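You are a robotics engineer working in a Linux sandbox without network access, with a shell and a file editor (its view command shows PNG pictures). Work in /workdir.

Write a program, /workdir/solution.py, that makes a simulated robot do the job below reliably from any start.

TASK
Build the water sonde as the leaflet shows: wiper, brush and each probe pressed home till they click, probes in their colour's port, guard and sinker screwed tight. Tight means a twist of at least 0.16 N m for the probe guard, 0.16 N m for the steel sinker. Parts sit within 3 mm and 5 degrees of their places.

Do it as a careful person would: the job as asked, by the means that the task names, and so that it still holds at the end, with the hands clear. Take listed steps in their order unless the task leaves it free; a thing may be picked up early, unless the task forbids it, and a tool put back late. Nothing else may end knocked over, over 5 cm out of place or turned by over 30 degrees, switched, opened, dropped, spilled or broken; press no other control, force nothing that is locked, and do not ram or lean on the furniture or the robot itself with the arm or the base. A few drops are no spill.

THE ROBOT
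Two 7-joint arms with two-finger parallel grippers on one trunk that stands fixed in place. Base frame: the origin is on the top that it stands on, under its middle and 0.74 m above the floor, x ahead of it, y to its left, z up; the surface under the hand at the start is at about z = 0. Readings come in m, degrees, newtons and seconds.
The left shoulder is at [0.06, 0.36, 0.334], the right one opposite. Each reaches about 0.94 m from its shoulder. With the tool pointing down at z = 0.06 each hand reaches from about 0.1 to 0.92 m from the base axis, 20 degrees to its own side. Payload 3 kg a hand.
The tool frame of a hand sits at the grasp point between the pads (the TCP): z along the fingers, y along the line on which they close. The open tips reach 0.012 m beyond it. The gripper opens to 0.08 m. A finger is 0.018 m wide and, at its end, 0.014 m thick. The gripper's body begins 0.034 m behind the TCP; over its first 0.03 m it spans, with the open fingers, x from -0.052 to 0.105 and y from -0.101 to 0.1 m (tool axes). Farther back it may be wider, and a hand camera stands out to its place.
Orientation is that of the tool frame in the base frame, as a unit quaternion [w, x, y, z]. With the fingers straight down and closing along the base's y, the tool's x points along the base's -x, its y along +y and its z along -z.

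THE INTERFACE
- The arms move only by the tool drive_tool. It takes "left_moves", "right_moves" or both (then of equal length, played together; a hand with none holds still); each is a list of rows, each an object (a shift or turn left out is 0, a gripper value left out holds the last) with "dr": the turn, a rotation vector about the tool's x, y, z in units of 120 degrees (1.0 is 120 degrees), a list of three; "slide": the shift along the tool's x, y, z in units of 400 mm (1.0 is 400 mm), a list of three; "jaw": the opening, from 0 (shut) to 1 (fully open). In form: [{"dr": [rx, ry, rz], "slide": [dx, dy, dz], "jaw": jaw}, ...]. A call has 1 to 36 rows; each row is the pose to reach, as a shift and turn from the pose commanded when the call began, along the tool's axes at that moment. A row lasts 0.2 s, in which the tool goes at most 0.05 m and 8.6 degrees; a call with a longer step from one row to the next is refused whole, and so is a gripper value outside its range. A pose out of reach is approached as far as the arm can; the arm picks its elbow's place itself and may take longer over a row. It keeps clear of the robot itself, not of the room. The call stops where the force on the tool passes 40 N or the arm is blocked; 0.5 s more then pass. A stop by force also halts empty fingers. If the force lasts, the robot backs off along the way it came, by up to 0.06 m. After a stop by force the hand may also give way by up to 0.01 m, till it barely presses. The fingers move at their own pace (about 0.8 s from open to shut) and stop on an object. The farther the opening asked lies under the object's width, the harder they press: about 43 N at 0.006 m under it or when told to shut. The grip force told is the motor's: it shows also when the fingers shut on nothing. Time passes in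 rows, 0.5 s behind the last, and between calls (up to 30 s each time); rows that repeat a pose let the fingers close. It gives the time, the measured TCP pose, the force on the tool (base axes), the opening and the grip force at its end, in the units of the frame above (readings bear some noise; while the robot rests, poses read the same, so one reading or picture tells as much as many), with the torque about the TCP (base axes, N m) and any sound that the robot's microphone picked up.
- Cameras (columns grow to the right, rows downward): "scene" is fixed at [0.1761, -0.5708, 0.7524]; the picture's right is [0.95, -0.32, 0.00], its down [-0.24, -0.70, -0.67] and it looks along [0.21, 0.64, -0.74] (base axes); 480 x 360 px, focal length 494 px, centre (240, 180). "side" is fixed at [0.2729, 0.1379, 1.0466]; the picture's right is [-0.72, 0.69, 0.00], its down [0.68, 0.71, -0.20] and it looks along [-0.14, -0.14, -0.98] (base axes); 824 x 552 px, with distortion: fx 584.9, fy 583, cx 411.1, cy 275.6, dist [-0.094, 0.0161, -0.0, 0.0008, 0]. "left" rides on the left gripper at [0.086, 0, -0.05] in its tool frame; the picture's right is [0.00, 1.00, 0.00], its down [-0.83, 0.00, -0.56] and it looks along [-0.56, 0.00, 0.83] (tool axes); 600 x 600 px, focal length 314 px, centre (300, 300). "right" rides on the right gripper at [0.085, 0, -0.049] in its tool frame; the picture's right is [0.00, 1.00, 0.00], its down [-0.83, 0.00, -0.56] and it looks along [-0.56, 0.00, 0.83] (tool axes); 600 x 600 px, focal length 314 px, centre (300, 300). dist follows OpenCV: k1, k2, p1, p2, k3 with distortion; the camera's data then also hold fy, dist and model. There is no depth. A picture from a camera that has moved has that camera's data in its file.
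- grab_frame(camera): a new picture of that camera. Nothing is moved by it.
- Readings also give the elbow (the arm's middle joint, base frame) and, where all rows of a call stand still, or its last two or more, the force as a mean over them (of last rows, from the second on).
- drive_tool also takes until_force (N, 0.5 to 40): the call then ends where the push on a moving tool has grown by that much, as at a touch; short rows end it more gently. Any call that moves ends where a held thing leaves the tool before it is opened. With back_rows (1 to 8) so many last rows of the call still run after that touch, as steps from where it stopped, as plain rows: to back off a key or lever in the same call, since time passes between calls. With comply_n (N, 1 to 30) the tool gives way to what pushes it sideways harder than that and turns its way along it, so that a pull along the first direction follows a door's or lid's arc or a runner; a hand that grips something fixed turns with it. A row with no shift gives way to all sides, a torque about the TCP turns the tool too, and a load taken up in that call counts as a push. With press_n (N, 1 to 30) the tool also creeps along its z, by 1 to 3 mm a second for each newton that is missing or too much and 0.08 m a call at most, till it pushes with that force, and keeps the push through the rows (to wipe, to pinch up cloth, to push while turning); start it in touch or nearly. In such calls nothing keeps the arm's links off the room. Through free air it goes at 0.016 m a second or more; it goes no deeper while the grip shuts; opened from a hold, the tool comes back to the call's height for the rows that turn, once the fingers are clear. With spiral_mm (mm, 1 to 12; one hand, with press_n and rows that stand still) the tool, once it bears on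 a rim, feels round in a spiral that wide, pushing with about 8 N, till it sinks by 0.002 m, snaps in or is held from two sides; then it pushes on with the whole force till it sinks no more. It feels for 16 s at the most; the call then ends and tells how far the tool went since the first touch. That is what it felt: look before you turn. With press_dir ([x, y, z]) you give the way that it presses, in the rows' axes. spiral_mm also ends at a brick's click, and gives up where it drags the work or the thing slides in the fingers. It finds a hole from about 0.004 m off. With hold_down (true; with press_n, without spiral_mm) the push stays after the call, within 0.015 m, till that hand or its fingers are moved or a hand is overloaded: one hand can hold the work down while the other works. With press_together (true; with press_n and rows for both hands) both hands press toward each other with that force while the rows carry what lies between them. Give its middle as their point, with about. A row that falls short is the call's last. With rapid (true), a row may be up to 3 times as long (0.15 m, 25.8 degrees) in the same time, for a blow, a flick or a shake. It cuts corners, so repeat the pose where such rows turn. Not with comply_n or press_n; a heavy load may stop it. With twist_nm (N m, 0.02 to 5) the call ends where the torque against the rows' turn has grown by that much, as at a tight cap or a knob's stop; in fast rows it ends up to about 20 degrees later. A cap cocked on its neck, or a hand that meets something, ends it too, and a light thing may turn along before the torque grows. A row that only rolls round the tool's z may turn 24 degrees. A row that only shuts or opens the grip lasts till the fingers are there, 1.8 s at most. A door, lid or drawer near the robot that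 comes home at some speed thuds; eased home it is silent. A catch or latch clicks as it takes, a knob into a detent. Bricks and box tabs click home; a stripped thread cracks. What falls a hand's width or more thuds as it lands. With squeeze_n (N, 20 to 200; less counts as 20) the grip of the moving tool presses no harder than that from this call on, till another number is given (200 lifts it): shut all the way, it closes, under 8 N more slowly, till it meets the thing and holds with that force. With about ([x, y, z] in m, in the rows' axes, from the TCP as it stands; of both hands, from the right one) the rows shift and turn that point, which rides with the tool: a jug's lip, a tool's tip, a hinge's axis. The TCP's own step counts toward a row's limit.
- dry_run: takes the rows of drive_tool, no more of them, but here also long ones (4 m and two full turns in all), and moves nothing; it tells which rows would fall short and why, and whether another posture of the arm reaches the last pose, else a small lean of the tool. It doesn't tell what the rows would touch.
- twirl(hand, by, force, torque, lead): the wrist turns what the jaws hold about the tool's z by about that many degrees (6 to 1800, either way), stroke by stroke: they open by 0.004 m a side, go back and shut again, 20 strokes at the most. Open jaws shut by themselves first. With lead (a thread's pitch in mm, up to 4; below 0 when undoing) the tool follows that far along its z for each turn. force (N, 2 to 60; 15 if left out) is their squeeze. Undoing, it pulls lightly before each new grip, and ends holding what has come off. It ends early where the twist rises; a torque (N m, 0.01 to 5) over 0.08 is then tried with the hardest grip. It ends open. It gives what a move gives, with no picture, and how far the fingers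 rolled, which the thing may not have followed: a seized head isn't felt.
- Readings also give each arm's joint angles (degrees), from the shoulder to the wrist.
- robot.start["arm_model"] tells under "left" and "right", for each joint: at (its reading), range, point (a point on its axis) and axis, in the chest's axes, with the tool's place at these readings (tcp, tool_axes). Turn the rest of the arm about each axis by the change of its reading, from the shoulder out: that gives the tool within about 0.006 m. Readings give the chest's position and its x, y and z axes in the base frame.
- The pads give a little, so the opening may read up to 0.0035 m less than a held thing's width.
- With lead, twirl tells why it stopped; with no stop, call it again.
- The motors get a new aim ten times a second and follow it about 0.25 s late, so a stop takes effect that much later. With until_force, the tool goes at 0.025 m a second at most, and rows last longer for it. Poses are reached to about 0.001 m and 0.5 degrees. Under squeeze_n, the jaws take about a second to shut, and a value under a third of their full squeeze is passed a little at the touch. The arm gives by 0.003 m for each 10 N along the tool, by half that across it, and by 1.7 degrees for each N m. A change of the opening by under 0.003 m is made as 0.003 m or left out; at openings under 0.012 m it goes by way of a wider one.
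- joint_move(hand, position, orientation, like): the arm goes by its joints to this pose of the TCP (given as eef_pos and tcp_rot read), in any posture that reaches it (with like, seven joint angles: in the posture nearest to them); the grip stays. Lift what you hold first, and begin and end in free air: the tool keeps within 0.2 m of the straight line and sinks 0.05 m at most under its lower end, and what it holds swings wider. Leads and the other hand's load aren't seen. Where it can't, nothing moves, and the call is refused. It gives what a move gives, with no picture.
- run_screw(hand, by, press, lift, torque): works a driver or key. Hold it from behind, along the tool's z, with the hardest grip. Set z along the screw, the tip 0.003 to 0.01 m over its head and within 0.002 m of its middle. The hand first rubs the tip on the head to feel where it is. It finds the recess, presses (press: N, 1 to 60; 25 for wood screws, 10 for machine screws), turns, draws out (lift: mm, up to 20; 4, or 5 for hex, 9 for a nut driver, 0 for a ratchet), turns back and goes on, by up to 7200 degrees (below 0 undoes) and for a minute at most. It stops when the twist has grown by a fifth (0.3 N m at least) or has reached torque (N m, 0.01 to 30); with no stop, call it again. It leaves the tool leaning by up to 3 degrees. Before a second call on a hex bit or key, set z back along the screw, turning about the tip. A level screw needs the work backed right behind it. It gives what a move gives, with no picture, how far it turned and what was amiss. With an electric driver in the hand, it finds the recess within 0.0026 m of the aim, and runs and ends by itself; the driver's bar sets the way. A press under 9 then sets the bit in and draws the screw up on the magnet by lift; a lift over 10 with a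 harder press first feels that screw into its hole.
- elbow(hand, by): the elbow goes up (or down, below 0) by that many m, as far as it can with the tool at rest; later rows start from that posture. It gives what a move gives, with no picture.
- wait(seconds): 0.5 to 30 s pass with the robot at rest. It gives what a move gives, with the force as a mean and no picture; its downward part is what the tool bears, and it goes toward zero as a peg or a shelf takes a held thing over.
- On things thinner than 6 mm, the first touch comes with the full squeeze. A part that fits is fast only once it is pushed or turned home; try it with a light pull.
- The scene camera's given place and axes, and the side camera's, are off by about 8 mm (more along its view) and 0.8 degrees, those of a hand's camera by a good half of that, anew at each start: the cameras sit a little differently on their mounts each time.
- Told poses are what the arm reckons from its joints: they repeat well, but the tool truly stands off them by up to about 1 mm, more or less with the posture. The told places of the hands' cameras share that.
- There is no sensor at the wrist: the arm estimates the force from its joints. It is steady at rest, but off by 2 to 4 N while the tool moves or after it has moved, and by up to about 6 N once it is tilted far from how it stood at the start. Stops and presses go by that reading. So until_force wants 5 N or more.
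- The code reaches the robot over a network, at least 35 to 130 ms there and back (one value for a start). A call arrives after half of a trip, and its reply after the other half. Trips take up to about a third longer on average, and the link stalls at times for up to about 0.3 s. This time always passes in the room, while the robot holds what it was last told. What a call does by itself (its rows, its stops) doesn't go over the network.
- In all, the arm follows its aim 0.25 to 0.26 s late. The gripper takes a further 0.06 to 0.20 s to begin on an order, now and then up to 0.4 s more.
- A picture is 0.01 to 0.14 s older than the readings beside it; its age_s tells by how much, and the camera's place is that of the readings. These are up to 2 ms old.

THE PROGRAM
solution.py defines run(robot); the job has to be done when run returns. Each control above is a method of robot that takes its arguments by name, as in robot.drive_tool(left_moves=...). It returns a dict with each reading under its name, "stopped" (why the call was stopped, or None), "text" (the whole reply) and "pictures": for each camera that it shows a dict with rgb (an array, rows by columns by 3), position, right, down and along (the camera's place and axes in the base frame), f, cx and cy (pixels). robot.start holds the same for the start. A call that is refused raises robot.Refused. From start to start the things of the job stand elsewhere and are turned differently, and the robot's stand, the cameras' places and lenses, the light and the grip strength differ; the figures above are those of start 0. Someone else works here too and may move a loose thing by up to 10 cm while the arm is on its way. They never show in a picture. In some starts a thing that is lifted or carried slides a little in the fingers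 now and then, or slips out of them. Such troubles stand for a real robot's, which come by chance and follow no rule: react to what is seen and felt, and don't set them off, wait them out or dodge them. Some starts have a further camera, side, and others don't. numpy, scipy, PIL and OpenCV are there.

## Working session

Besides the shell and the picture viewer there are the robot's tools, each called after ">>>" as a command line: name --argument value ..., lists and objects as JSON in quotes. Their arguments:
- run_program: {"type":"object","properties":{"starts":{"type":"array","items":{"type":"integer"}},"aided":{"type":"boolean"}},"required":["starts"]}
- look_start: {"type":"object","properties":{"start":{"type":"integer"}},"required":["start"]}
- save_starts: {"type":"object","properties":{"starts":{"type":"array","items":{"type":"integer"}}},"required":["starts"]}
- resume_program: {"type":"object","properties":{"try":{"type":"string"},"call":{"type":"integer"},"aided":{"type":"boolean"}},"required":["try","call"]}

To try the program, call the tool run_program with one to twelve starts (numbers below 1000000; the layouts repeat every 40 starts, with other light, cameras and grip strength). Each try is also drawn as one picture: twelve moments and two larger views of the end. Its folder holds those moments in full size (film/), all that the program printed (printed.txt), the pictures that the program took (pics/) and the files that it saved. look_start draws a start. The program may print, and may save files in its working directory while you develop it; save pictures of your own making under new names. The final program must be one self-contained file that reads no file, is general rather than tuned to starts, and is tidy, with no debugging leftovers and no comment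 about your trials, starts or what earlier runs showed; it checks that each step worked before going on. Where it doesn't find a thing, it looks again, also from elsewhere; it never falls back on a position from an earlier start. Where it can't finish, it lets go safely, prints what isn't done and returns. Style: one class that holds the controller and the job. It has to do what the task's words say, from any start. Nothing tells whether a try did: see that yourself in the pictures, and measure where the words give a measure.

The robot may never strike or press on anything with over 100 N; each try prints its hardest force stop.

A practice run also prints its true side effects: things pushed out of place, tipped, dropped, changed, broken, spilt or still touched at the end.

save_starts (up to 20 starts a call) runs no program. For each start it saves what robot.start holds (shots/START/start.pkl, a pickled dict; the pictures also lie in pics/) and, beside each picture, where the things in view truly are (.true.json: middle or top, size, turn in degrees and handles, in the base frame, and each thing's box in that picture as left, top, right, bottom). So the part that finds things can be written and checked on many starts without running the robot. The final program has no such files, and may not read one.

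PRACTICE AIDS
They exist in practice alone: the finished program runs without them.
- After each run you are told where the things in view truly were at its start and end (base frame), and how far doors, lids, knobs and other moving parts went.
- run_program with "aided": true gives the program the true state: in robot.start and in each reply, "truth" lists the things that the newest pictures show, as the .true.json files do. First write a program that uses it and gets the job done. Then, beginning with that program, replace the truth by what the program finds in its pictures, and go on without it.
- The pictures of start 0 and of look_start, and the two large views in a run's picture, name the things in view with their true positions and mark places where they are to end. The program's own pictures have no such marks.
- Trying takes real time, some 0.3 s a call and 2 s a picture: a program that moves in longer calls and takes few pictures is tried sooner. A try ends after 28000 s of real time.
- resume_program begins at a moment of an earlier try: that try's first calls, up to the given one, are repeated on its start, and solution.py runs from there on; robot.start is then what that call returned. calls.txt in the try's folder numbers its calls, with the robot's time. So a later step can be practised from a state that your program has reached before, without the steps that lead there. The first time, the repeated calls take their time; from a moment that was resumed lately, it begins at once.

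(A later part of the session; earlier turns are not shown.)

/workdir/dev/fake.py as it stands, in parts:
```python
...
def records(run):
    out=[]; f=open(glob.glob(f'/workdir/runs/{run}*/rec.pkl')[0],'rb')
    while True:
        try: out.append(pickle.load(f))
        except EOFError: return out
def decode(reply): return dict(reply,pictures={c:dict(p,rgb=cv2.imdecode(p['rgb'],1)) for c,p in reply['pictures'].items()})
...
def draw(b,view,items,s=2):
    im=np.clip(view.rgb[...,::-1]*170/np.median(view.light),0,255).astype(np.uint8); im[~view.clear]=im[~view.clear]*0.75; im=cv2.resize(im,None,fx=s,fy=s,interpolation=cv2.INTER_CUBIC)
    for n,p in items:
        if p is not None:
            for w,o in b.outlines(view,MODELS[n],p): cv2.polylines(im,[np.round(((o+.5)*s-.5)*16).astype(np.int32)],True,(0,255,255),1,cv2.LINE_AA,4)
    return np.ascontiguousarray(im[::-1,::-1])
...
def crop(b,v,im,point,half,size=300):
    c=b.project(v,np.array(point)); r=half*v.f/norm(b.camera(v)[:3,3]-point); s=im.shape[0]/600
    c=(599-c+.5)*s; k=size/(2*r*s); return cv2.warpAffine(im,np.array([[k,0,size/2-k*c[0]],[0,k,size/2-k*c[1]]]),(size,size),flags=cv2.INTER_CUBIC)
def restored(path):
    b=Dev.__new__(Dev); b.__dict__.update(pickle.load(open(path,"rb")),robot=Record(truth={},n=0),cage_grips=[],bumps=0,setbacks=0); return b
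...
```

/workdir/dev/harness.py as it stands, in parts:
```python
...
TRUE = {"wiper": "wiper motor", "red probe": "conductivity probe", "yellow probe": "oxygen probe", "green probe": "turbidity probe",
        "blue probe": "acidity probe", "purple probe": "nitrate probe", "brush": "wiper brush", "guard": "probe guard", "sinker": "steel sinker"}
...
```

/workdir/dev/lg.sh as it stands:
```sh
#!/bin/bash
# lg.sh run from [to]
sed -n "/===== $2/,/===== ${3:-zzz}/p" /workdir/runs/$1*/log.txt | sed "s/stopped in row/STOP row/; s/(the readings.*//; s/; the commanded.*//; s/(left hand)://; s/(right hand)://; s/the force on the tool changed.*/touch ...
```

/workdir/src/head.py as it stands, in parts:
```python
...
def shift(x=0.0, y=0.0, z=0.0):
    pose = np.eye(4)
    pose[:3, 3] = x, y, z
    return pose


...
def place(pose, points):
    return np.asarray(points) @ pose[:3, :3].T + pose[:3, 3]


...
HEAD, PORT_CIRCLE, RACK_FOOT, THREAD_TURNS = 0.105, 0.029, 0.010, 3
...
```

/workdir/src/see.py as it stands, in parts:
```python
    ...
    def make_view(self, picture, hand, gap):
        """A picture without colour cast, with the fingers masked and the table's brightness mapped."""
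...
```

```bash
cd /workdir; W=190 dev/lg.sh 044_start222 brush | head -150
```

```text
===== brush after call 156
  #158 t286.0 l 7  p[0.2205 -0.0482 0.3295] F[0 -2 -0] Tz-0.15 g0.0795 q[35 -10 32 126 5 79 -4]
  #161 t288.3 l 6  p[0.2915 0.0195 0.3293] F[-3 -1 0] Tz-0.17 g0.0795 q[32 -19 23 136 5 71 -17]
find brush [159, 162] r0.85 err[-0.7 0.3 -0.3] yaw 106.8 true 107.0 tilt 0
note brush [ 0.2073 -0.0127  0.    ] err[-0.7 0.3 -0.3] yaw 106.8 true 107.0 tilt 0
find sinker [159, 162] r0.70 err[-1.5 -0.1 0.0] yaw 0.0 true 1.0 tilt 0
note sinker [ 0.2295 -0.1281  0.    ] err[-1.5 -0.1 0.0] yaw 0.0 true 1.0 tilt 0
find guard [159, 162] r0.70 err[-1.2 0.5 -0.9] yaw -82.7 true -1.0 tilt 90
note guard [ 0.3844 -0.0575  0.0421] err[-1.2 0.5 -0.9] yaw -82.7 true -1.0 tilt 90
plan brush 0 left tilt 25 w 0.068 skew 0 cost 15.7 0.3s
plan brush 3 right tilt 12 w 0.013 skew 0 cost 14.4 6.3s
plan brush 13 left tilt 25 w 0.068 skew 0 cost 17.7 5.7s
  #163 t305.1 l 3  p[0.2913 0.0188 0.4500] F[1 1 1] Tz-0.12 g0.0795 q[31 -22 21 121 5 89 -18]
  #164 t307.7 l JM  p[0.3104 -0.0130 0.4497] F[-2 0 -0] Tz-0.01 g0.0795 q[-5 -47 54 129 16 70 55]
  #166 t311.5 l 13  p[0.2062 -0.0133 0.0668] F[-2 -0 -0] Tz-0.08 g0.0795 q[-35 -30 120 154 8 16 96]
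hover brush #167 r0.86 d [-0.1  0.2  0. ] err[-0.8 0.5 -0.3] yaw 107.4 true 107.0 tilt 0
  #168 t313.6 l 6 {uf: 8} p[0.2072 -0.0123 0.0460] F[-2 0 0] Tz-0.03 g0.0795 q[-42 -32 126 153 4 14 100]
  #169 t316.1 l 8 {uf: 8} p[0.2068 -0.0128 0.0182] F[-2 -1 0] Tz0.10 g0.0795 q[-48 -36 134 151 7 10 100] STOP row 8  touch
RECOVER
  #170 t317.4 l 3  p[0.2078 -0.0125 0.1178] F[-1 -0 1] Tz-0.03 g0.0795 q[-18 -25 100 156 0 24 99]
  #171 t318.6 l JM {by: 0.01948903615691855} p[0.2074 -0.0126 0.1180] F[-2 -0 2] Tz0.03 g0.0795 q[-23 -17 101 155 -20 26 114]
  #172 t321.3 l 9  p[0.3110 -0.0102 0.4501] F[-3 -0 0] Tz0.02 g0.0795 q[19 -31 38 129 -5 68 74]
  #173 t324.0 l JM  p[0.2343 -0.0457 0.4495] F[-2 -1 1] Tz-0.20 g0.0795 q[39 -12 25 111 3 96 -6]
  #175 t326.0 l 6  p[0.2201 -0.0460 0.3305] F[-1 -1 0] Tz-0.13 g0.0795 q[40 -11 27 127 4 78 -4]
  #178 t328.2 l 6  p[0.2910 0.0209 0.3303] F[-2 0 -0] Tz-0.20 g0.0795 q[39 -18 17 136 3 72 -15]
find brush [176, 179] r0.84 err[-0.6 0.3 -0.3] yaw 106.5 true 107.0 tilt 0
note brush [ 0.2074 -0.0127  0.    ] err[-0.6 0.3 -0.3] yaw 106.5 true 107.0 tilt 0
  #181 t336.4 l 22  p[0.1993 -0.0051 0.2100] F[-1 -2 1] Tz-0.12 g0.0795 q[59 -16 11 156 4 39 -154]
  #182 t338.0 l 5  p[0.1988 -0.0059 0.0689] F[0 -0 1] Tz0.04 g0.0795 q[58 10 10 157 -5 13 -147]
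  #184 t340.7 l 9  p[0.2483 -0.0063 0.4508] F[-2 0 1] Tz-0.09 g0.0795 q[58 -27 4 128 2 79 -159]
  #185 t346.1 l JM  p[0.2498 0.0055 0.4499] F[-1 -2 -0] Tz-0.06 g0.0795 q[95 -32 -26 129 -14 81 35]
  #187 t349.1 l 11  p[0.1853 0.0062 0.1277] F[0 -2 2] Tz-0.11 g0.0795 q[100 -5 -31 161 -6 23 34]
  #189 t351.6 l 8  p[0.2492 0.0056 0.4502] F[-2 -0 1] Tz-0.14 g0.0795 q[96 -33 -26 129 -14 81 35]
  #190 t358.2 l JM  p[0.2497 -0.0381 0.4502] F[-2 -1 -1] Tz-0.10 g0.0795 q[-37 50 125 121 -39 93 -201]
  #192 t361.2 l 11  p[0.1931 -0.0379 0.1273] F[0 -1 1] Tz-0.19 g0.0795 q[-20 50 85 147 -69 55 -182]
find brush [183, 188, 193] r0.85 err[-0.4 0.4 -0.3] yaw 107.3 true 107.0 tilt 0
find brush [183, 188, 193] r0.84 err[3.0 2.2 -1.1] yaw -163.4 true 107.0 tilt 0
find brush [183, 188, 193] r0.10 err[0.4 1.1 -0.3] yaw -9.9 true 107.0 tilt 0
hover brush #183 r0.85 d [0.3 0.2 0. ] err[-0.3 0.4 -0.3] yaw 107.0 true 107.0 tilt 0
held brush #183 r0.85 d [-0.5  0.3 -0.9] err[-0.5 0.8 -1.2] yaw 107.2 true 107.0 tilt 0
held brush #183 r0.88 d [-0.4 -0.7  2.2] err[2.5 1.5 1.5] yaw -163.3 true 107.0 tilt 0
held brush #183 r0.85 d [ 8.3  2.2 -8. ] err[1.6 1.2 2.1] yaw -163.3 true 107.0 tilt 0
held brush #183 r0.85 d [-0.4  0.3 -0.8] err[-0.4 0.8 -1.1] yaw 107.0 true 107.0 tilt 0
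held brush #183 r0.88 d [-0.1  0.3  0. ] err[2.4 1.7 1.5] yaw -163.0 true 107.0 tilt 0
held brush #183 r0.81 d [-1.1 -0.2 -0.8] err[-3.8 -0.2 1.2] yaw 17.3 true 107.0 tilt 0
note brush [ 0.2076 -0.0126  0.    ] err[-0.4 0.4 -0.3] yaw 107.3 true 107.0 tilt 0
find sinker [176, 179] r0.70 err[-1.5 -0.3 0.0] yaw 0.0 true 1.0 tilt 0
note sinker [ 0.2295 -0.1283  0.    ] err[-1.5 -0.3 0.0] yaw 0.0 true 1.0 tilt 0
find guard [176, 179] r0.71 err[-0.9 0.0 -0.9] yaw -82.6 true -1.0 tilt 90
note guard [ 0.3846 -0.058   0.0421] err[-0.9 0.0 -0.9] yaw -82.6 true -1.0 tilt 90
plan brush 0 left tilt 25 w 0.068 skew 0 cost 18.6 0.4s
plan brush 3 right tilt 12 w 0.013 skew 0 cost 14.3 8.8s
plan brush 13 None 6.5s
  #194 t382.8 l 8  p[0.2493 -0.0382 0.4497] F[-1 -2 0] Tz-0.19 g0.0795 q[-34 53 125 121 -41 95 -199]
  #195 t389.4 l JM  p[0.4132 0.6777 0.4679] F[-0 -1 2] Tz-0.16 g0.0795 q[32 -38 -56 115 -31 87 -2]
  #197 t395.6 r 22  p[0.2875 0.0087 0.2245] F[-1 0 0] Tz0.09 g0.0798 q[72 -11 -11 149 -23 41 90]
  #198 t397.7 r 7  p[0.2007 0.0082 0.0654] F[-2 1 0] Tz0.05 g0.0798 q[77 11 -9 154 -39 16 119]
hover brush #199 r0.89 d [-0.3 -0.8  0. ] err[-0.6 -0.4 -0.3] yaw 107.5 true 107.0 tilt 0
  #200 t399.8 r 6 {uf: 8} p[0.2014 0.0084 0.0446] F[-0 1 1] Tz0.04 g0.0798 q[83 16 -15 153 -40 12 120]
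  #201 t402.0 r 8 {uf: 8} p[0.2007 0.0064 0.0154] F[-1 1 1] Tz-0.07 g0.0798 q[95 23 -25 153 -28 5 112]
  #202 t403.5 r 1  p[0.1947 0.0080 0.0162] F[-18 2 0] Tz-0.93 g0.0262 q[95 23 -24 153 -27 5 113]
RECOVER
  #203 t404.9 r 1  p[0.1950 0.0083 0.0162] F[-1 0 1] Tz0.02 g0.0379 q[95 23 -24 153 -27 5 113]
  #204 t406.2 r 3  p[0.1997 0.0067 0.1154] F[0 1 1] Tz-0.11 g0.0379 q[106 1 -37 157 -30 23 109]
  #206 t410.7 r 17  p[0.2898 -0.0486 0.3301] F[-1 1 0] Tz-0.17 g0.08 q[111 -36 -50 139 -27 78 11]
  #208 t412.5 r JM {by: 0.03511249944815287} p[0.2894 -0.0485 0.3304] F[-1 2 1] Tz-0.08 g0.08 q[83 -24 -26 140 -12 73 -2]
  #210 t414.5 r 6  p[0.2200 0.0223 0.3296] F[-0 -0 -0] Tz-0.08 g0.08 q[88 -14 -19 131 -4 78 4]
find brush [207, 211] r0.88 err[0.7 -1.4 -0.3] yaw 114.3 true 114.0 tilt 0
note brush [ 0.2117 -0.0164  0.    ] err[0.7 -1.4 -0.3] yaw 114.3 true 114.0 tilt 0
  #213 t420.4 r 10  p[0.1840 -0.0258 0.1274] F[-0 0 1] Tz-0.10 g0.08 q[80 -7 -11 164 -4 23 53]
  #216 t426.2 r 22  p[0.2088 0.0215 0.2071] F[-0 -1 0] Tz-0.02 g0.08 q[107 -15 -40 152 -15 40 -83]
  #217 t430.0 r 15  p[0.2252 0.0515 0.1848] F[0 0 0] Tz-0.11 g0.08 q[128 -7 -61 148 -10 36 -184]
  #219 t432.4 r 7  p[0.2502 0.0517 0.4508] F[-0 0 1] Tz0.01 g0.08 q[119 -29 -44 121 -20 81 -178]
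  #220 t435.7 r JM  p[0.2566 -0.0587 0.4504] F[-0 -0 1] Tz-0.05 g0.08 q[41 -37 12 135 8 82 -71]
  #222 t438.4 r 9  p[0.2473 -0.0768 0.1843] F[-0 0 1] Tz0.00 g0.08 q[42 -22 17 166 10 35 -71]
find brush [214, 218, 223] r0.83 err[-0.4 -1.1 -0.3] yaw 113.9 true 114.0 tilt 0
find brush [214, 218, 223] r0.73 err[-3.5 -2.6 -1.1] yaw 23.7 true 114.0 tilt 0
find brush [214, 218, 223] r0.13 err[10.1 4.3 -0.3] yaw 28.7 true 114.0 tilt 0
hover brush #214 r0.82 d [-1.  -0.1  0. ] err[-0.3 -1.5 -0.3] yaw 114.0 true 114.0 tilt 0
held brush #214 r0.84 d [-0.8 -0.7 -1. ] err[-0.6 -1.5 -1.2] yaw 113.9 true 114.0 tilt 0
held brush #214 r0.77 d [0.4 0.6 1.5] err[-3.2 -2.0 1.0] yaw 23.9 true 114.0 tilt 0
held brush #214 r0.86 d [-1.  -1.6 -8.2] err[2.2 -0.4 1.0] yaw -155.9 true 114.0 tilt 0
held brush #214 r0.84 d [-1.4 -0.1 -1.1] err[-0.8 -1.2 -1.4] yaw 114.2 true 114.0 tilt 0
held brush #214 r0.86 d [-0.2  0.1 -0.3] err[2.0 -0.3 0.9] yaw -155.9 true 114.0 tilt 0
held brush #214 r0.75 d [-1.2 -0.5 -0.4] err[-3.8 -3.0 2.0] yaw 24.1 true 114.0 tilt 0
note brush [ 0.2199 -0.0122  0.007 ] err[2.0 -0.3 0.9] yaw -155.9 true 114.0 tilt 0
find sinker [207, 211] r0.68 err[0.4 -1.2 0.0] yaw 0.0 true 1.0 tilt 0
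note sinker [ 0.2314 -0.1292  0.    ] err[0.4 -1.2 0.0] yaw 0.0 true 1.0 tilt 0
find guard [207, 211] r0.71 err[0.1 -0.9 -0.9] yaw -81.9 true -1.0 tilt 90
note guard [ 0.3849 -0.0591  0.0421] err[0.1 -0.9 -0.9] yaw -81.9 true -1.0 tilt 90
plan brush 0 None 0.0s
plan brush 3 None 0.6s
plan brush 12 None 0.7s
  #225 t451.7 r 13  p[0.3288 -0.1493 0.3302] F[-0 1 0] Tz0.10 g0.08 q[21 -27 17 143 3 80 -19]
  #228 t454.1 r 7  p[0.2201 -0.0410 0.3297] F[-1 0 1] Tz-0.14 g0.08 q[29 -23 30 137 12 85 -2]
find sinker [226, 229] r0.70 err[0.9 -1.7 0.0] yaw 0.0 true 1.0 tilt 0
note sinker [ 0.2319 -0.1297  0.    ] err[0.9 -1.7 0.0] yaw 0.0 true 1.0 tilt 0
find guard [226, 229] r0.70 err[0.6 -1.1 -0.9] yaw -82.0 true -1.0 tilt 90
note guard [ 0.3854 -0.0592  0.0421] err[0.6 -1.1 -0.9] yaw -82.0 true -1.0 tilt 90
find brush [226, 229] r0.87 err[1.0 -1.6 -0.3] yaw 113.8 true 114.0 tilt 0
note brush [ 0.212  -0.0166  0.    ] err[1.0 -1.6 -0.3] yaw 113.8 true 114.0 tilt 0
plan sinker 3 left tilt 0 w 0.042 skew 0 cost 2.6 4.8s
  #230 t463.8 r 3  p[0.2201 -0.0409 0.4500] F[0 1 -0] Tz-0.03 g0.08 q[27 -26 28 122 11 102 -3]
  #231 t466.9 r JM  p[0.4133 -0.6778 0.4675] F[-1 2 2] Tz0.09 g0.08 q[33 -38 -56 115 -31 87 -2]
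  #232 t467.8 l 1  p[0.4132 0.6777 0.4494] F[1 -1 2] Tz-0.09 g0.0795 q[32 -38 -57 118 -31 84 -2]
  #233 t471.3 l JM  p[0.2493 -0.0935 0.4495] F[-1 -1 -0] Tz-0.15 g0.0795 q[78 -13 -10 115 -2 77 114]
  #235 t475.2 l 13  p[0.2317 -0.1288 0.0662] F[-2 -1 1] Tz-0.04 g0.0574 q[81 24 -9 133 9 24 109]
hover sinker #236 r0.43 d [-1.6  2.2  0. ] err[-0.7 0.5 0.0] yaw 0.0 true 1.0 tilt 0
  #237 t477.4 l 6 {uf: 8} p[0.2302 -0.1281 0.0465] F[-2 -1 1] Tz-0.02 g0.0574 q[80 26 -8 132 10 22 108]
  #238 t479.6 l 8 {uf: 8} p[0.2305 -0.1272 0.0157] F[0 -2 1] Tz-0.14 g0.0574 q[83 31 -10 131 16 19 104]
  #239 t481.3 l 1  p[0.2305 -0.1271 0.0156] F[0 -1 0] Tz-0.15 g0.0416 q[83 31 -10 131 16 18 104]
  #240 t482.4 l 2  p[0.2302 -0.1267 0.0655] F[-0 -1 -2] Tz-0.18 g0.0416 q[85 24 -13 133 13 24 107]
  #242 t488.0 l 22  p[0.2299 -0.2210 0.0660] F[-0 1 -3] Tz-0.10 g0.0416 q[58 34 16 114 -16 33 -21]
  #243 t489.0 l 2  p[0.2304 -0.2214 0.0658] F[-0 -2 -2] Tz-0.17 g0.0416 q[58 35 16 114 -16 34 -21]
  #244 t492.7 l 17 {uf: 6} p[0.2311 -0.2217 0.0157] F[2 0 -2] Tz0.07 g0.0416 q[59 41 14 112 -18 29 -19] STOP row 15  touch
  #245 t493.9 l 3 {press_n: 2} p[0.2300 -0.2214 0.0156] F[-1 1 1] Tz0.11 g0.0416 q[59 41 14 112 -19 29 -19]
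note sinker [ 0.2301 -0.221   0.    ] err[0.1 0.0 0.0] yaw -150.2 true -149.0 tilt 0
  #246 t495.0 l 1  p[0.2301 -0.2213 0.0145] F[-1 0 1] Tz-0.01 g0.0496 q[59 41 14 112 -19 29 -19]
  #247 t496.6 l 5  p[0.2304 -0.2212 0.1093] F[1 -1 1] Tz-0.05 g0.0496 q[56 30 18 115 -15 38 -22]
  #249 t499.7 l 9  p[0.2194 -0.2462 0.3309] F[-2 -2 0] Tz-0.18 g0.0795 q[61 24 17 85 -6 86 5]
  #252 t502.0 l 6  p[0.3163 -0.1958 0.3290] F[-1 1 1] Tz-0.05 g0.0795 q[53 18 14 94 -6 79 -4]
find sinker [250, 253] r0.71 err[-0.7 0.5 0.0] yaw 0.0 true -149.0 tilt 0
note sinker [ 0.2293 -0.2205  0.    ] err[-0.7 0.5 0.0] yaw 0.0 true -149.0 tilt 0
find guard [250, 253] r0.71 err[-0.8 0.3 -0.9] yaw -82.6 true -1.0 tilt 90
note guard [ 0.3847 -0.0577  0.0421] err[-0.8 0.3 -0.9] yaw -82.6 true -1.0 tilt 90
find brush [250, 253] r0.81 err[-1.4 -6.7 -1.1] yaw 25.0 true 114.0 tilt 0
note brush [ 0.2026 -0.025   0.0069] err[-1.4 -6.7 -1.1] yaw 25.0 true 114.0 tilt 0
  #255 t507.5 l 7  p[0.2204 -0.0542 0.3303] F[-2 -0 1] Tz-0.24 g0.0795 q[52 -8 16 126 2 78 -2]
  #258 t509.8 l 6  p[0.2939 0.0109 0.3297] F[-1 1 0] Tz-0.09 g0.0795 q[49 -16 7 135 -0 71 -12]
find brush [256, 259] r0.84 err[-1.0 -0.4 -0.3] yaw 113.9 true 114.0 tilt 0
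note brush [ 0.21   -0.0154  0.    ] err[-1.0 -0.4 -0.3] yaw 113.9 true 114.0 tilt 0
  #260 t513.5 l 3  p[0.2935 0.0111 0.4507] F[-0 -1 -0] Tz-0.10 g0.0795 q[49 -19 7 120 0 89 -13]
  #261 t515.6 l JM  p[0.2503 0.0026 0.4498] F[1 -0 -1] Tz-0.08 g0.0795 q[95 -32 -26 129 -14 81 35]
  #263 t518.6 l 11  p[0.1866 0.0021 0.1275] F[0 -1 -1] Tz-0.02 g0.0795 q[100 -4 -30 160 -5 23 34]
  #265 t521.1 l 8  p[0.2495 0.0023 0.4498] F[-1 -2 0] Tz-0.17 g0.0795 q[96 -32 -27 129 -14 80 35]
  #266 t527.5 l JM  p[0.2503 -0.0409 0.4496] F[0 -1 2] Tz-0.07 g0.0795 q[-37 50 125 121 -39 92 -201]
  #268 t530.5 l 11  p[0.1950 -0.0401 0.1285] F[-1 1 -1] Tz-0.07 g0.0795 q[-20 50 85 146 -68 55 -183]
  #270 t533.0 l 8  p[0.2493 -0.0400 0.4493] F[-2 -0 0] Tz-0.11 g0.0795 q[-34 53 124 120 -41 95 -199]
  #271 t537.8 l JM  p[0.2495 0.0445 0.4501] F[-1 -1 0] Tz-0.04 g0.0795 q[50 -35 7 135 4 80 -65]
  #273 t540.5 l 9  p[0.2437 0.0445 0.1850] F[-1 -1 1] Tz-0.06 g0.0795 q[50 -17 11 161 6 35 -64]
find brush [264, 269, 274] r0.82 err[-1.2 0.4 -0.3] yaw 113.9 true 114.0 tilt 0
find brush [264, 269, 274] r0.83 err[2.4 1.4 -1.1] yaw -156.1 true 114.0 tilt 0
find brush [264, 269, 274] r0.08 err[0.1 -0.1 -0.3] yaw 52.6 true 114.0 tilt 0
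hover brush #264 r0.81 d [-0.2  0.9  0. ] err[-1.2 0.5 -0.3] yaw 113.6 true 114.0 tilt 0
held brush #264 r0.81 d [ 0.4 -0.6 -0.7] err[-0.8 -0.1 -1.0] yaw 113.9 true 114.0 tilt 0
held brush #264 r0.87 d [-0.4  0.1  2. ] err[2.0 1.5 1.2] yaw -155.9 true 114.0 tilt 0
held brush #264 r0.09 d [-0.8  1.4  0.2] err[-0.9 0.8 -0.0] yaw -106.5 true 114.0 tilt 0
held brush #264 r0.82 d [ 0.6 -0.1 -0.8] err[-0.8 0.3 -1.1] yaw 114.0 true 114.0 tilt 0
held brush #264 r0.87 d [ 0.  -0.1  0.1] err[2.0 1.4 1.4] yaw -156.0 true 114.0 tilt 0
held brush #264 r0.77 d [-1.4 -0.4 -0.3] err[-4.3 -1.3 1.4] yaw 23.1 true 114.0 tilt 0
```

```bash
cd /workdir; W=190 dev/lg.sh 044_start215 yellow | head -60
```

```text
===== yellow probe after call 86
plan yellow probe 0 right tilt 0 w 0.014 skew 0 cost 2.9 3.9s
  #88 t150.6 r 10  p[0.2085 0.1463 0.1154] F[-0 1 0] Tz0.02 g0.0299 q[46 20 26 132 -17 32 11]
hover yellow probe #89 r0.93 d [-0.6  2.   0. ] err[-0.1 0.3 0.0] yaw 0.0 true -109.0 tilt 0
  #90 t152.3 r 5 {uf: 8} p[0.2070 0.1483 0.0960] F[1 1 -0] Tz0.10 g0.0299 q[48 22 25 131 -19 30 12]
  #91 t154.5 r 8 {uf: 8} p[0.2070 0.1486 0.0662] F[0 2 0] Tz0.05 g0.0299 q[49 27 22 130 -22 27 14]
  #92 t155.5 r 1  p[0.2070 0.1485 0.0660] F[-0 1 0] Tz0.07 g0.0139 q[49 27 22 130 -22 27 14]
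  #93 t156.8 r 2  p[0.2063 0.1480 0.1157] F[-1 1 -0] Tz0.05 g0.0 q[46 20 27 131 -16 32 10] STOP row 2  the held thing left the tool
RECOVER
note yellow probe [0.2063 0.1478 0.0597] err[40.3 -12.2 67.7] yaw 0.0 true -106.0 tilt 90
  #94 t157.9 r 1  p[0.2063 0.1480 0.1156] F[-1 1 -0] Tz0.04 g0.022 q[46 20 27 131 -16 32 10]
  #95 t159.1 r 3  p[0.2057 0.1484 0.2160] F[-0 -0 0] Tz0.01 g0.022 q[42 7 32 130 -5 44 2]
  #97 t161.8 r 7  p[0.2929 0.1225 0.3300] F[1 1 -0] Tz-0.03 g0.0799 q[37 4 29 112 -4 74 -7]
  #100 t163.9 r 6  p[0.2201 0.1735 0.3294] F[-0 0 1] Tz0.01 g0.0799 q[44 13 33 102 -6 82 4]
find purple probe [98, 101] r0.72 err[0.8 0.1 0.0] yaw 0.0 true -109.0 tilt 0
note yellow probe [0.1755 0.1576 0.01  ] err[9.5 -2.4 18.0] yaw 0.0 true -106.0 tilt 90
note green probe [0.1768 0.2115 0.01  ] err[0.8 0.5 0.0] yaw 0.0 true -109.0 tilt 0
note blue probe [0.2241 0.1948 0.01  ] err[1.1 -0.2 0.0] yaw 0.0 true -109.0 tilt 0
note purple probe [0.2406 0.2422 0.01  ] err[0.6 0.2 0.0] yaw 0.0 true -109.0 tilt 0
find yellow probe [98, 101] r0.89 err[-8.4 2.4 -0.1] yaw -16.2 true -106.0 tilt 90
note yellow probe [0.1221 0.1728 0.0289] err[-8.4 2.4 -0.1] yaw -16.2 true -106.0 tilt 90
  #103 t169.5 r 15  p[0.1788 0.1549 0.1391] F[-1 1 1] Tz0.05 g0.0799 q[35 19 41 131 -21 36 -68]
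  #106 t173.2 r 14  p[0.1547 0.1396 0.1382] F[-1 1 0] Tz0.05 g0.0799 q[49 14 29 136 -12 33 8]
  #109 t178.5 r 22  p[0.1682 0.1810 0.1385] F[-0 0 -1] Tz0.06 g0.0799 q[28 28 51 125 -34 41 -131]
  #110 t179.7 r 3  p[0.1687 0.1825 0.1386] F[-1 1 0] Tz0.00 g0.0799 q[26 29 52 125 -34 42 -138]
find yellow probe [104, 107, 111] r0.41 err[6.5 -1.4 18.0] yaw 0.0 true -106.0 tilt 90
find yellow probe [104, 107, 111] r0.91 err[-9.5 3.1 -0.1] yaw -16.1 true -106.0 tilt 90
hover yellow probe #104 r0.91 d [-1.   0.6  0. ] err[-9.4 3.0 -0.1] yaw -16.2 true -106.0 tilt 90
held yellow probe #104 r0.54 d [-1.6 12.3 -8.3] err[0.3 -0.5 7.6] yaw -1.1 true -106.0 tilt 90
held yellow probe #104 r0.91 d [ 0.2  0.1 -0.6] err[-9.3 3.1 -0.2] yaw -16.3 true -106.0 tilt 90
held yellow probe #104 r0.91 d [-0.1  0.1 -0.3] err[-9.4 3.1 -0.1] yaw -16.1 true -106.0 tilt 90
held yellow probe #104 r0.91 d [ 0.  -0.  -0.4] err[-9.4 3.1 -0.1] yaw -16.1 true -106.0 tilt 90
held yellow probe #104 r0.91 d [ 0.7 -0.4  0.6] err[0.2 0.3 0.1] yaw 163.6 true -106.0 tilt 90
note yellow probe [0.2017 0.1499 0.0298] err[0.2 0.3 0.1] yaw 163.6 true -106.0 tilt 90
plan yellow probe 0 None 0.6s
plan yellow probe 5 None 4.7s
RECOVER
  #112 t188.8 r 3  p[0.1682 0.1832 0.2381] F[0 1 -1] Tz0.11 g0.0799 q[15 18 66 123 -20 51 -147]
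  #113 t190.7 r 7  p[0.2502 0.1108 0.4501] F[0 1 -1] Tz0.08 g0.0799 q[7 -18 54 112 15 79 -184]
  #114 t195.6 r JM  p[0.2451 0.0635 0.4497] F[1 1 1] Tz0.03 g0.0799 q[67 -12 -0 112 -2 89 -11]
  #116 t197.7 r 7  p[0.2552 0.1420 0.3303] F[0 1 0] Tz-0.07 g0.0799 q[67 4 2 112 -2 74 -8]
  #119 t199.6 r 5  p[0.2200 0.1782 0.3304] F[1 -0 0] Tz0.02 g0.0799 q[69 12 5 102 -2 82 -4]
find purple probe [117, 120] r0.69 err[0.8 0.3 0.0] yaw 0.0 true -109.0 tilt 0
note yellow probe [0.1757 0.1578 0.01  ] err[9.7 -2.2 18.0] yaw 0.0 true -106.0 tilt 90
note green probe [0.1771 0.2118 0.01  ] err[1.1 0.8 0.0] yaw 0.0 true -109.0 tilt 0
note blue probe [0.2243 0.195  0.01  ] err[1.3 0.0 0.0] yaw 0.0 true -109.0 tilt 0
note purple probe [0.2408 0.2424 0.01  ] err[0.8 0.4 0.0] yaw 0.0 true -109.0 tilt 0
find yellow probe [117, 120] r0.88 err[1.3 -0.2 -0.1] yaw 163.3 true -106.0 tilt 90
note yellow probe [0.2027 0.1492 0.0289] err[1.3 -0.2 -0.1] yaw 163.3 true -106.0 tilt 90
  #122 t204.4 r 12  p[0.1854 0.1453 0.1378] F[0 1 -0] Tz0.03 g0.0799 q[67 14 9 134 -4 33 -61]
  #125 t208.1 r 14  p[0.1847 0.1756 0.1384] F[1 1 0] Tz0.09 g0.0799 q[56 19 20 127 -11 36 -136]
  #128 t213.4 r 22  p[0.1561 0.1385 0.1337] F[0 1 0] Tz0.05 g0.0799 q[77 12 2 136 -1 32 13]
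  #129 t214.6 r 3  p[0.1559 0.1386 0.1390] F[-1 1 -0] Tz0.08 g0.0799 q[78 12 1 136 -0 32 19]
find yellow probe [123, 126, 130] r0.35 err[7.1 -5.1 18.0] yaw 0.0 true -106.0 tilt 90
find yellow probe [123, 126, 130] r0.92 err[0.1 0.3 -0.1] yaw 164.1 true -106.0 tilt 90
hover yellow probe #123 r0.92 d [-0.8  0.9  0. ] err[0.3 0.2 -0.1] yaw 164.2 true -106.0 tilt 90
held yellow probe #123 r0.60 d [ 3.5 11.2 -4.5] err[0.8 -3.3 10.9] yaw -2.1 true -106.0 tilt 90
held yellow probe #123 r0.92 d [ 0.  -0.2  0.4] err[0.1 0.3 -0.4] yaw 163.8 true -106.0 tilt 90
held yellow probe #123 r0.91 d [-0.7 -0.2  0.2] err[-0.2 0.3 -0.3] yaw 163.6 true -106.0 tilt 90
held yellow probe #123 r0.92 d [ 0.  -0.3  0.7] err[0.2 0.2 -0.1] yaw 163.5 true -106.0 tilt 90
```

```bash
cd /workdir; cat > /tmp/a.py <<'E'
from fake import *
rec=records('044_start229'); 
for n,(name,kw,r) in enumerate(rec):
    if isinstance(r,str) or n<131 or n>195: continue
    for t in r.get('truth') or []:
        if t['name']==TRUE['blue probe']: print(n,t['centre'],t['tilt'],t['yaw'],r.get('left_eef_pos'))
print([t for t in rec[143][2]['truth'] if t['name']==TRUE['blue probe']])
E
/tmp/py /tmp/a.py; grep -E "calib" runs/044_start229/log.txt; ls runs/044_start229/pics | head -50
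```

```text
131 [0.291, 0.06, 0.047] 0 -122.0 [0.2917, 0.0605, 0.1168]
132 [0.291, 0.06, 0.047] 0 -122.0 None
133 [0.291, 0.06, 0.047] 0 -122.0 [0.2905, 0.0582, 0.0952]
134 [0.291, 0.06, 0.047] 0 -122.0 [0.2893, 0.0593, 0.0664]
135 [0.291, 0.06, 0.047] 1 -122.0 [0.2896, 0.0593, 0.0665]
136 [0.291, 0.06, 0.097] 0 -122.0 [0.2907, 0.059, 0.1161]
137 [0.291, 0.06, 0.097] 0 -122.0 None
138 [0.257, -0.099, 0.239] 0 -15.0 [0.2581, -0.0999, 0.2586]
139 [0.259, -0.101, 0.222] 0 -14.0 [0.26, -0.1009, 0.241]
140 [0.259, -0.1, 0.151] 0 -14.0 [0.2604, -0.1005, 0.1699]
141 [0.258, -0.099, 0.142] 1 -14.0 [0.2599, -0.1001, 0.1615]
142 [0.259, -0.099, 0.142] 1 -14.0 [0.26, -0.1, 0.1615]
143 [0.259, -0.099, 0.142] 1 -14.0 None
144 [0.258, -0.099, 0.145] 1 -14.0 [0.2597, -0.0997, 0.1643]
145 [0.256, -0.098, 0.148] 6 -14.0 [0.2596, -0.0991, 0.1669]
146 [0.257, -0.099, 0.142] 6 -14.0 [0.2601, -0.0996, 0.1612]
147 [0.257, -0.099, 0.142] 6 -14.0 [0.2603, -0.0996, 0.1612]
148 [0.256, -0.098, 0.145] 6 -14.0 [0.2592, -0.0992, 0.1643]
149 [0.258, -0.099, 0.148] 4 -15.0 [0.2608, -0.0996, 0.1671]
150 [0.258, -0.099, 0.142] 5 -15.0 [0.261, -0.0998, 0.1614]
151 [0.258, -0.099, 0.142] 5 -15.0 [0.261, -0.1, 0.1614]
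152 [0.257, -0.098, 0.145] 5 -15.0 [0.2598, -0.0991, 0.1647]
153 [0.256, -0.098, 0.148] 9 -14.0 [0.2603, -0.0995, 0.1671]
154 [0.256, -0.099, 0.142] 9 -15.0 [0.2606, -0.0996, 0.1609]
155 [0.256, -0.099, 0.142] 9 -15.0 [0.2609, -0.0995, 0.1609]
156 [0.256, -0.098, 0.146] 9 -15.0 [0.2599, -0.0993, 0.1648]
157 [0.257, -0.097, 0.148] 6 -15.0 [0.2604, -0.0977, 0.1672]
158 [0.257, -0.097, 0.142] 6 -15.0 [0.2608, -0.0978, 0.1611]
159 [0.258, -0.097, 0.142] 6 -15.0 [0.2611, -0.0983, 0.1611]
160 [0.257, -0.097, 0.146] 6 -15.0 [0.2606, -0.0979, 0.1649]
161 [0.256, -0.096, 0.149] 8 -15.0 [0.2598, -0.0975, 0.1674]
162 [0.257, -0.097, 0.142] 8 -15.0 [0.261, -0.0982, 0.1609]
163 [0.257, -0.097, 0.142] 8 -15.0 [0.261, -0.0983, 0.1609]
164 [0.256, -0.097, 0.146] 8 -15.0 [0.2603, -0.0978, 0.1648]
165 [0.256, -0.1, 0.148] 7 -15.0 [0.2598, -0.1008, 0.1668]
166 [0.256, -0.1, 0.142] 7 -15.0 [0.2601, -0.1008, 0.1609]
167 [0.256, -0.1, 0.142] 7 -15.0 [0.2601, -0.1009, 0.1609]
168 [0.255, -0.099, 0.146] 7 -15.0 [0.259, -0.1005, 0.1649]
169 [0.256, -0.1, 0.148] 9 -15.0 [0.26, -0.1014, 0.167]
170 [0.256, -0.1, 0.142] 9 -15.0 [0.2606, -0.1014, 0.1607]
171 [0.256, -0.1, 0.142] 9 -15.0 [0.2606, -0.1016, 0.1607]
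172 [0.255, -0.1, 0.146] 9 -15.0 [0.2594, -0.1011, 0.1643]
173 [0.257, -0.099, 0.149] 4 -15.0 [0.2603, -0.0996, 0.1677]
174 [0.258, -0.099, 0.142] 4 -15.0 [0.2606, -0.1001, 0.1608]
175 [0.258, -0.099, 0.142] 4 -15.0 [0.2608, -0.1, 0.1608]
176 [0.257, -0.098, 0.145] 4 -15.0 [0.2597, -0.0994, 0.1637]
177 [0.255, -0.098, 0.15] 13 -15.0 [0.2604, -0.0993, 0.1676]
178 [0.254, -0.098, 0.132] 13 -15.0 [0.2599, -0.0994, 0.1499]
179 [0.256, -0.099, 0.131] 16 -16.0 [0.2628, -0.1007, 0.1489]
180 [0.256, -0.099, 0.131] 17 -16.0 [0.2631, -0.1006, 0.1488]
181 [0.256, -0.099, 0.131] 18 -16.0 [0.2636, -0.1006, 0.1482]
182 [0.257, -0.099, 0.131] 18 -16.0 [0.2644, -0.1005, 0.148]
183 [0.257, -0.099, 0.131] 20 -17.0 [0.2655, -0.1008, 0.1474]
184 [0.257, -0.099, 0.131] 20 -17.0 [0.2657, -0.1007, 0.1474]
185 [0.257, -0.099, 0.131] 20 -17.0 [0.2657, -0.1007, 0.1471]
186 [0.257, -0.099, 0.131] 20 -17.0 [0.2657, -0.1006, 0.1471]
187 [0.257, -0.099, 0.231] 20 -17.0 [0.2652, -0.1006, 0.2469]
188 [0.257, -0.099, 0.23] 20 -17.0 None
189 [0.294, 0.067, 0.1] 20 -116.0 [0.2911, 0.059, 0.1166]
190 [0.294, 0.067, 0.058] 21 -117.0 [0.2909, 0.0582, 0.074]
191 [0.294, 0.067, 0.058] 21 -117.0 [0.291, 0.0582, 0.0739]
192 [0.294, 0.066, 0.058] 21 -117.0 [0.291, 0.0581, 0.0739]
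193 [0.294, 0.066, 0.058] 21 -117.0 [0.291, 0.058, 0.0738]
194 [0.287, 0.044, 0.029] 90 161.0 [0.291, 0.0581, 0.0726]
195 [0.287, 0.044, 0.029] 90 161.0 [0.288, 0.0517, 0.1678]
[{'name': 'acidity probe', 'centre': [0.259, -0.099, 0.142], 'size': [0.014, 0.014, 0.074], 'yaw': -14.0, 'tilt': 1, 'foot_top_z': [0.105, 0.179]}]
calib left [-2.1  0.9 -1.4] [0.57 0.38 0.24] sonde [ 0.2892 -0.1004] -0.12 {'red': -108, 'yellow': -36, 'green': 36, 'blue': 180, 'purple': 108}
calib right [ 5.3 -0.   2.6] [ 0.15 -0.52 -0.08] sonde [ 0.2906 -0.1001] 0.07 {'red': -108, 'yellow': -36, 'green': 36, 'blue': 180, 'purple': 108}
000_left.json
000_left.png
000_right.json
000_right.png
000_scene.json
000_scene.png
000_side.json
000_side.png
006_left.json
006_left.png
009_left.json
009_left.png
013_left.json
013_left.png
016_left.json
016_left.png
020_left.json
020_left.png
023_left.json
023_left.png
027_left.json
027_left.png
035_right.json
035_right.png
039_right.json
039_right.png
043_right.json
043_right.png
046_right.json
046_right.png
050_right.json
050_right.png
056_right.json
056_right.png
059_right.json
059_right.png
063_right.json
063_right.png
069_right.json
069_right.png
088_right.json
088_right.png
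113_left.json
113_left.png
137_right.json
137_right.png
160_left.json
160_left.png
173_left.json
173_left.png
```

```bash
cd /workdir; cat > /tmp/a.py <<'E'
from fake import *
b=restored('/workdir/runs/044_start229/state_125.pkl'); rec=records('044_start229')
v=b.make_view(decode(rec[143][2])['pictures']['left'],'left',0.014)
im=draw(b,v,[],2); im2=draw(b,v,[('blue probe',shift(0.2575,-0.0995,0.105)),('blue ring',shift(*place(b.seats['left']@b.ports['blue'],(0,0,HEAD))))],2)
c=(0.259,-0.099,0.135)
cv2.imwrite('/tmp/o.png',np.hstack([crop(b,v,im,c,0.055,600),crop(b,v,im2,c,0.055,600)]))
E
/tmp/py /tmp/a.py
```

```text
(no output)
```

View /tmp/o.png

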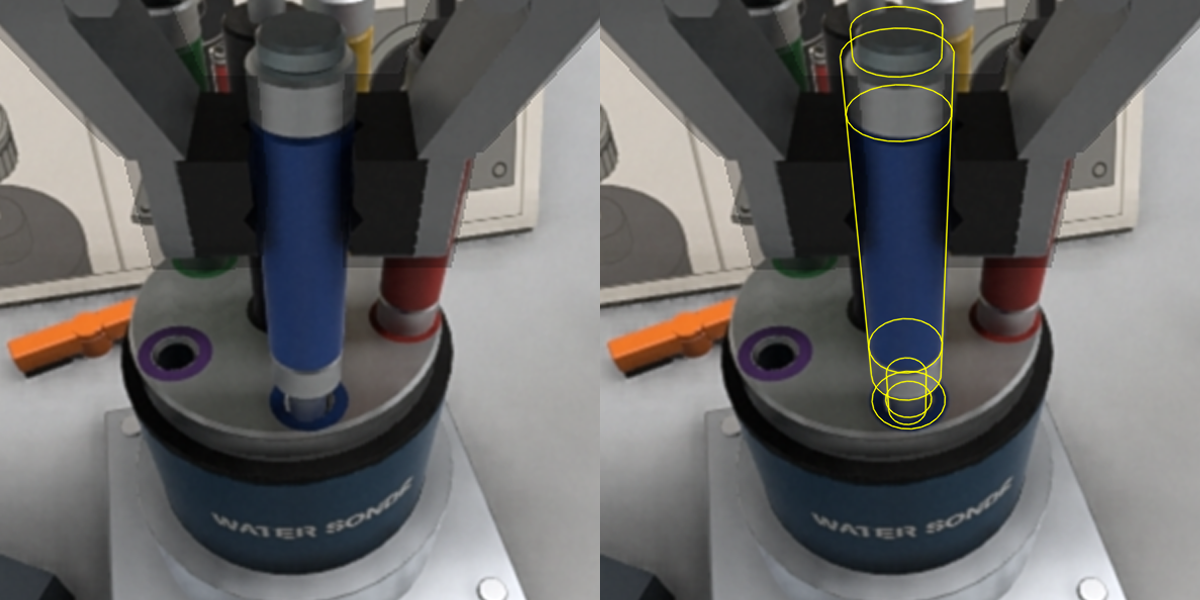

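```bash
cd /workdir; cat /tmp/s3.py; cat dev/sl.py; for r in runs/044* runs/033* runs/032* runs/03[4-6]*; do echo $r $(grep -c "^held .* probe" $r/log.txt) $(grep -c "press_n': 12" $r/log.txt); done 2>/dev/null | awk '$3>7' ; /tmp/py sl.py 044 | head -60
```

```text
ERR={'wiper':(-5,0,0.002),'red probe':(5,0,0),'yellow probe':(-6,0,0.003),'green probe':(0,0.004,0),'blue probe':(-4,0.001,0.005),'purple probe':(7,0,0),'brush':(3,0.003,0)}
def SCRIPT(b):
    old=Dev.offer
    def spoiled(s):
        if s.held.name in ERR:
            a,x,z=ERR.pop(s.held.name); s.held.pose=s.held.pose@turn(Y,a)@shift(x,0,z)
        old(s)
    Dev.offer=spoiled
    for n in list(PARTS)[:7]: b.build_in(n)
from fake import *
# slides and drops of held parts, from the truth
INV={v:k for k,v in TRUE.items()}
for d in sorted(glob.glob(f'/workdir/runs/{sys.argv[1]}*')):
    run=d.split('/')[-1]; rec=records(run); base={}; prev=None; out=[]
    for n,(name,kw,r) in enumerate(rec):
        if isinstance(r,str) or name not in('drive_tool','joint_move','elbow'): continue
        h=kw.get('hand') or ('left' if 'left_moves' in kw else 'right'); b=SondeBuilder.__new__(SondeBuilder); b.reply=r; T=b.tool(h)
        P={INV[t['name']]:t for t in r.get('truth') or [] if t['name'] in INV}
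        if r[h+'_grasp_force']>10:
            if not base:
                c=[(norm(np.array(t['centre'])-T[:3,3]),k) for k,t in P.items()]
                if c and min(c)[0]<0.07: k=min(c)[1]; base=dict(k=k,p=place(inv(T),P[k]['centre']),t=r['time'],z=T[2,3])
            elif base['k'] in P and not base.get('gone'):
                p=place(inv(T),P[base['k']]['centre']); dd=p-base['p']; t=P[base['k']]
                if norm(dd)>0.0028:
                    out.append(f"#{n} {base['k']} {name[:1]}{len(kw.get(h+'_moves',''))}{[k for k in kw if k in('press_n','until_force','twist_nm')] or ''} dt{r['time']-base['t']:.1f} z{prev:.2f}>{T[2,3]:.2f} d{(dd*1e3).round().astype(int)} gap{r[h+'_finger_gap']} at{t['centre']} tilt{t['tilt']} {r.get('heard') or ''}"); base['p']=p; base['gone']=norm(dd)>0.03
        else: base={}
        prev=T[2,3]
    print(run); print('\n'.join('   '+o for o in out))
runs/044_start229 51 9
runs/033_start113 5 30
runs/033_start115 5 10
runs/033_start129 9 9
044_start215
   #93 yellow probe d2 dt1.3 z0.07>0.12 d[-2 42 68] gap0.0 at[0.166, 0.16, 0.029] tilt90 
044_start216
   #267 brush d13['twist_nm'] dt3.2 z0.22>0.22 d[ 1 -2 -1] gap0.0312 at[0.291, 0.001, 0.176] tilt1 
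   #282 brush d8['twist_nm'] dt2.2 z0.21>0.21 d[ 3  0 -1] gap0.0308 at[0.291, 0.001, 0.176] tilt1 
044_start217
   #235 guard d15 dt5.7 z0.17>0.33 d[ 0 -1  5] gap0.031 at[0.291, -0.002, 0.269] tilt0 
044_start218
   #253 brush d13['twist_nm'] dt3.6 z0.22>0.22 d[ 3  0 -1] gap0.0313 at[0.291, 0.0, 0.176] tilt1 
   #263 brush d8['twist_nm'] dt2.2 z0.21>0.21 d[ 2  2 -1] gap0.031 at[0.291, 0.0, 0.176] tilt1 
044_start219
   #75 red probe d2 dt1.2 z0.07>0.12 d[-52  45  84] gap0.0 at[0.207, 0.213, 0.013] tilt93 
   #412 brush d8['twist_nm'] dt2.6 z0.21>0.21 d[-3 -1 -1] gap0.0313 at[0.289, 0.0, 0.176] tilt0 
044_start222

044_start224
   #206 guard d14['until_force'] dt15.6 z0.05>0.05 d[ 2 -2 -1] gap0.0129 at[0.487, -0.257, 0.072] tilt9 
044_start229
   #180 blue probe d1 dt58.1 z0.15>0.15 d[ 3 -1 -1] gap0.014 at[0.256, -0.099, 0.131] tilt17 
   #190 blue probe d30['until_force'] dt74.2 z0.12>0.07 d[ 2  0 -1] gap0.014 at[0.294, 0.067, 0.058] tilt21 
044_start233
   #119 green probe d2 dt1.1 z0.07>0.12 d[ 0  0 51] gap0.0 at[0.134, 0.108, 0.047] tilt0 
044_start235

044_start237

044_start246
```

```bash
cd /workdir; grep -h "^held" runs/033_start112/log.txt runs/033_start113/log.txt | head -24; grep -B3 -A3 "^held red" runs/033_start112/log.txt | cut -c1-150; ls runs | grep -E "^03[2-6]" | tr '\n' ' '
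```

```text
held wiper #69 r0.43 d [0.4 0.3 0.7] err[0.5 -0.0 0.3] yaw -8.5 true -95.0 tilt 0
held red probe #85 r0.81 d [ 0.3 -0.1  0.3] err[0.4 1.4 0.5] yaw -62.9 true -149.0 tilt 0
held yellow probe #104 r0.81 d [0.2 0.6 0.5] err[0.9 0.5 0.9] yaw 71.6 true -15.0 tilt 0
held green probe #121 r0.79 d [ 0.4 -0.3  0.6] err[1.2 0.7 0.7] yaw 36.2 true -50.0 tilt 0
held blue probe #140 r0.78 d [0.3 0.9 0.5] err[0.2 0.3 0.6] yaw 72.1 true -14.0 tilt 0
held purple probe #162 r0.80 d [0.8 0.3 0.6] err[1.0 -0.1 0.7] yaw 152.8 true 67.0 tilt 0
held brush #187 r0.71 d [ 0.1 -0.  -0.1] err[0.2 -1.1 0.3] yaw -89.6 true 90.0 tilt 0
held guard #255 r0.44 d [-0.1  0.  -0.8] err[-0.1 -0.5 -1.2] yaw 53.5 true 71.0 tilt 0
held sinker #306 r0.27 d [-0.  0.  1.] err[-0.4 -0.7 1.1] yaw -90.5 true -168.0 tilt 0
held wiper #66 r0.38 d [0.  0.3 1. ] err[-0.5 0.3 1.5] yaw -116.7 true -175.0 tilt 1
held red probe #83 r0.75 d [ 0.9 -0.3  0.4] err[1.1 0.7 0.2] yaw 81.0 true 23.0 tilt 1
held yellow probe #101 r0.77 d [0.3 0.9 0.1] err[0.5 1.4 0.1] yaw -152.7 true 151.0 tilt 0
held green probe #121 r0.74 d [-0.4  0.3  1.3] err[-0.5 0.6 1.9] yaw -171.1 true 132.0 tilt 0
held blue probe #138 r0.78 d [ 0.3  1.2 -0.3] err[1.3 0.9 -0.3] yaw -135.2 true 167.0 tilt 1
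held purple probe #155 r0.79 d [0.5 0.1 0.3] err[-0.0 1.4 0.2] yaw 0.3 true -59.0 tilt 0
held brush #179 r0.75 d [-0.1  0.  -0.5] err[1.4 0.3 0.1] yaw 90.7 true -90.0 tilt 0
held brush #256 r0.87 d [ 0.8  0.2 -0.9] err[0.6 1.2 -1.1] yaw 88.7 true -91.0 tilt 0
held brush #256 r0.81 d [-1.  -0.2  2.1] err[3.8 0.9 1.2] yaw 178.9 true -91.0 tilt 0
held brush #256 r0.68 d [ 0.9 -1.4 17.4] err[0.6 0.3 17.2] yaw -178.5 true -91.0 tilt 0
held brush #256 r0.87 d [ 0.2 -0.3  0.1] err[0.7 0.9 -1.0] yaw 89.1 true -91.0 tilt 0
held brush #256 r0.69 d [ 1.8  0.8 12.7] err[0.2 2.0 17.1] yaw 178.6 true -91.0 tilt 0
held brush #279 r0.75 d [-0.1 -0.4 -0.5] err[1.5 0.3 -0.3] yaw 90.7 true -90.0 tilt 0
held guard #423 r0.72 d [ 0.2  0.5 -0.9] err[0.5 1.0 -1.4] yaw -0.0 true -60.0 tilt 0
held guard #423 r0.23 d [-0.5  0.9 -2. ] err[24.5 13.4 -25.7] yaw 51.2 true -60.0 tilt 0
  #81 t122.2 r 1  p[0.1969 0.2083 0.0662] F[0 1 0] Tz0.07 g0.014 q[66 31 10 119 -10 31 -52]
  #82 t123.2 r 2  p[0.1977 0.2079 0.1162] F[-1 -1 -0] Tz-0.04 g0.014 q[65 25 12 120 -8 36 -53]
  #84 t127.8 r 16  p[0.2810 -0.0278 0.2574] F[-1 -0 -1] Tz-0.05 g0.014 q[53 -20 3 152 2 48 -17]
held red probe #85 r0.81 d [ 0.3 -0.1  0.3] err[0.4 1.4 0.5] yaw -62.9 true -149.0 tilt 0
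  #86 t129.5 r 5 {'until_force': 7} p[0.2820 -0.0281 0.2405] F[-1 0 -0] Tz0.21 g0.014 q[53 -18 3 152 2 46 -18]
  #87 t133.7 r 18 {'until_force': 7} p[0.2822 -0.0271 0.1696] F[0 -0 1] Tz0.03 g0.014 q[52 -8 4 156 1 32 -17]
  #88 t135.4 r 7 {'until_force': 7} p[0.2817 -0.0269 0.1563] F[-1 0 -3] Tz0.15 g0.014 q[52 -6 4 156 1 30 -17] stopped in row 6 (right hand): the force
032_start100 032_start101 032_start102 032_start103 032_start104 032_start105 032_start106 032_start107 032_start108 032_start109 032_start110 032_start111 033_start112 033_start113 033_start114 033_start115 033_start116 033_start117 033_start118 033_start119 033_start122 033_start127 033_start129 033_start134 034_start122 035_start110 036_start106 
```

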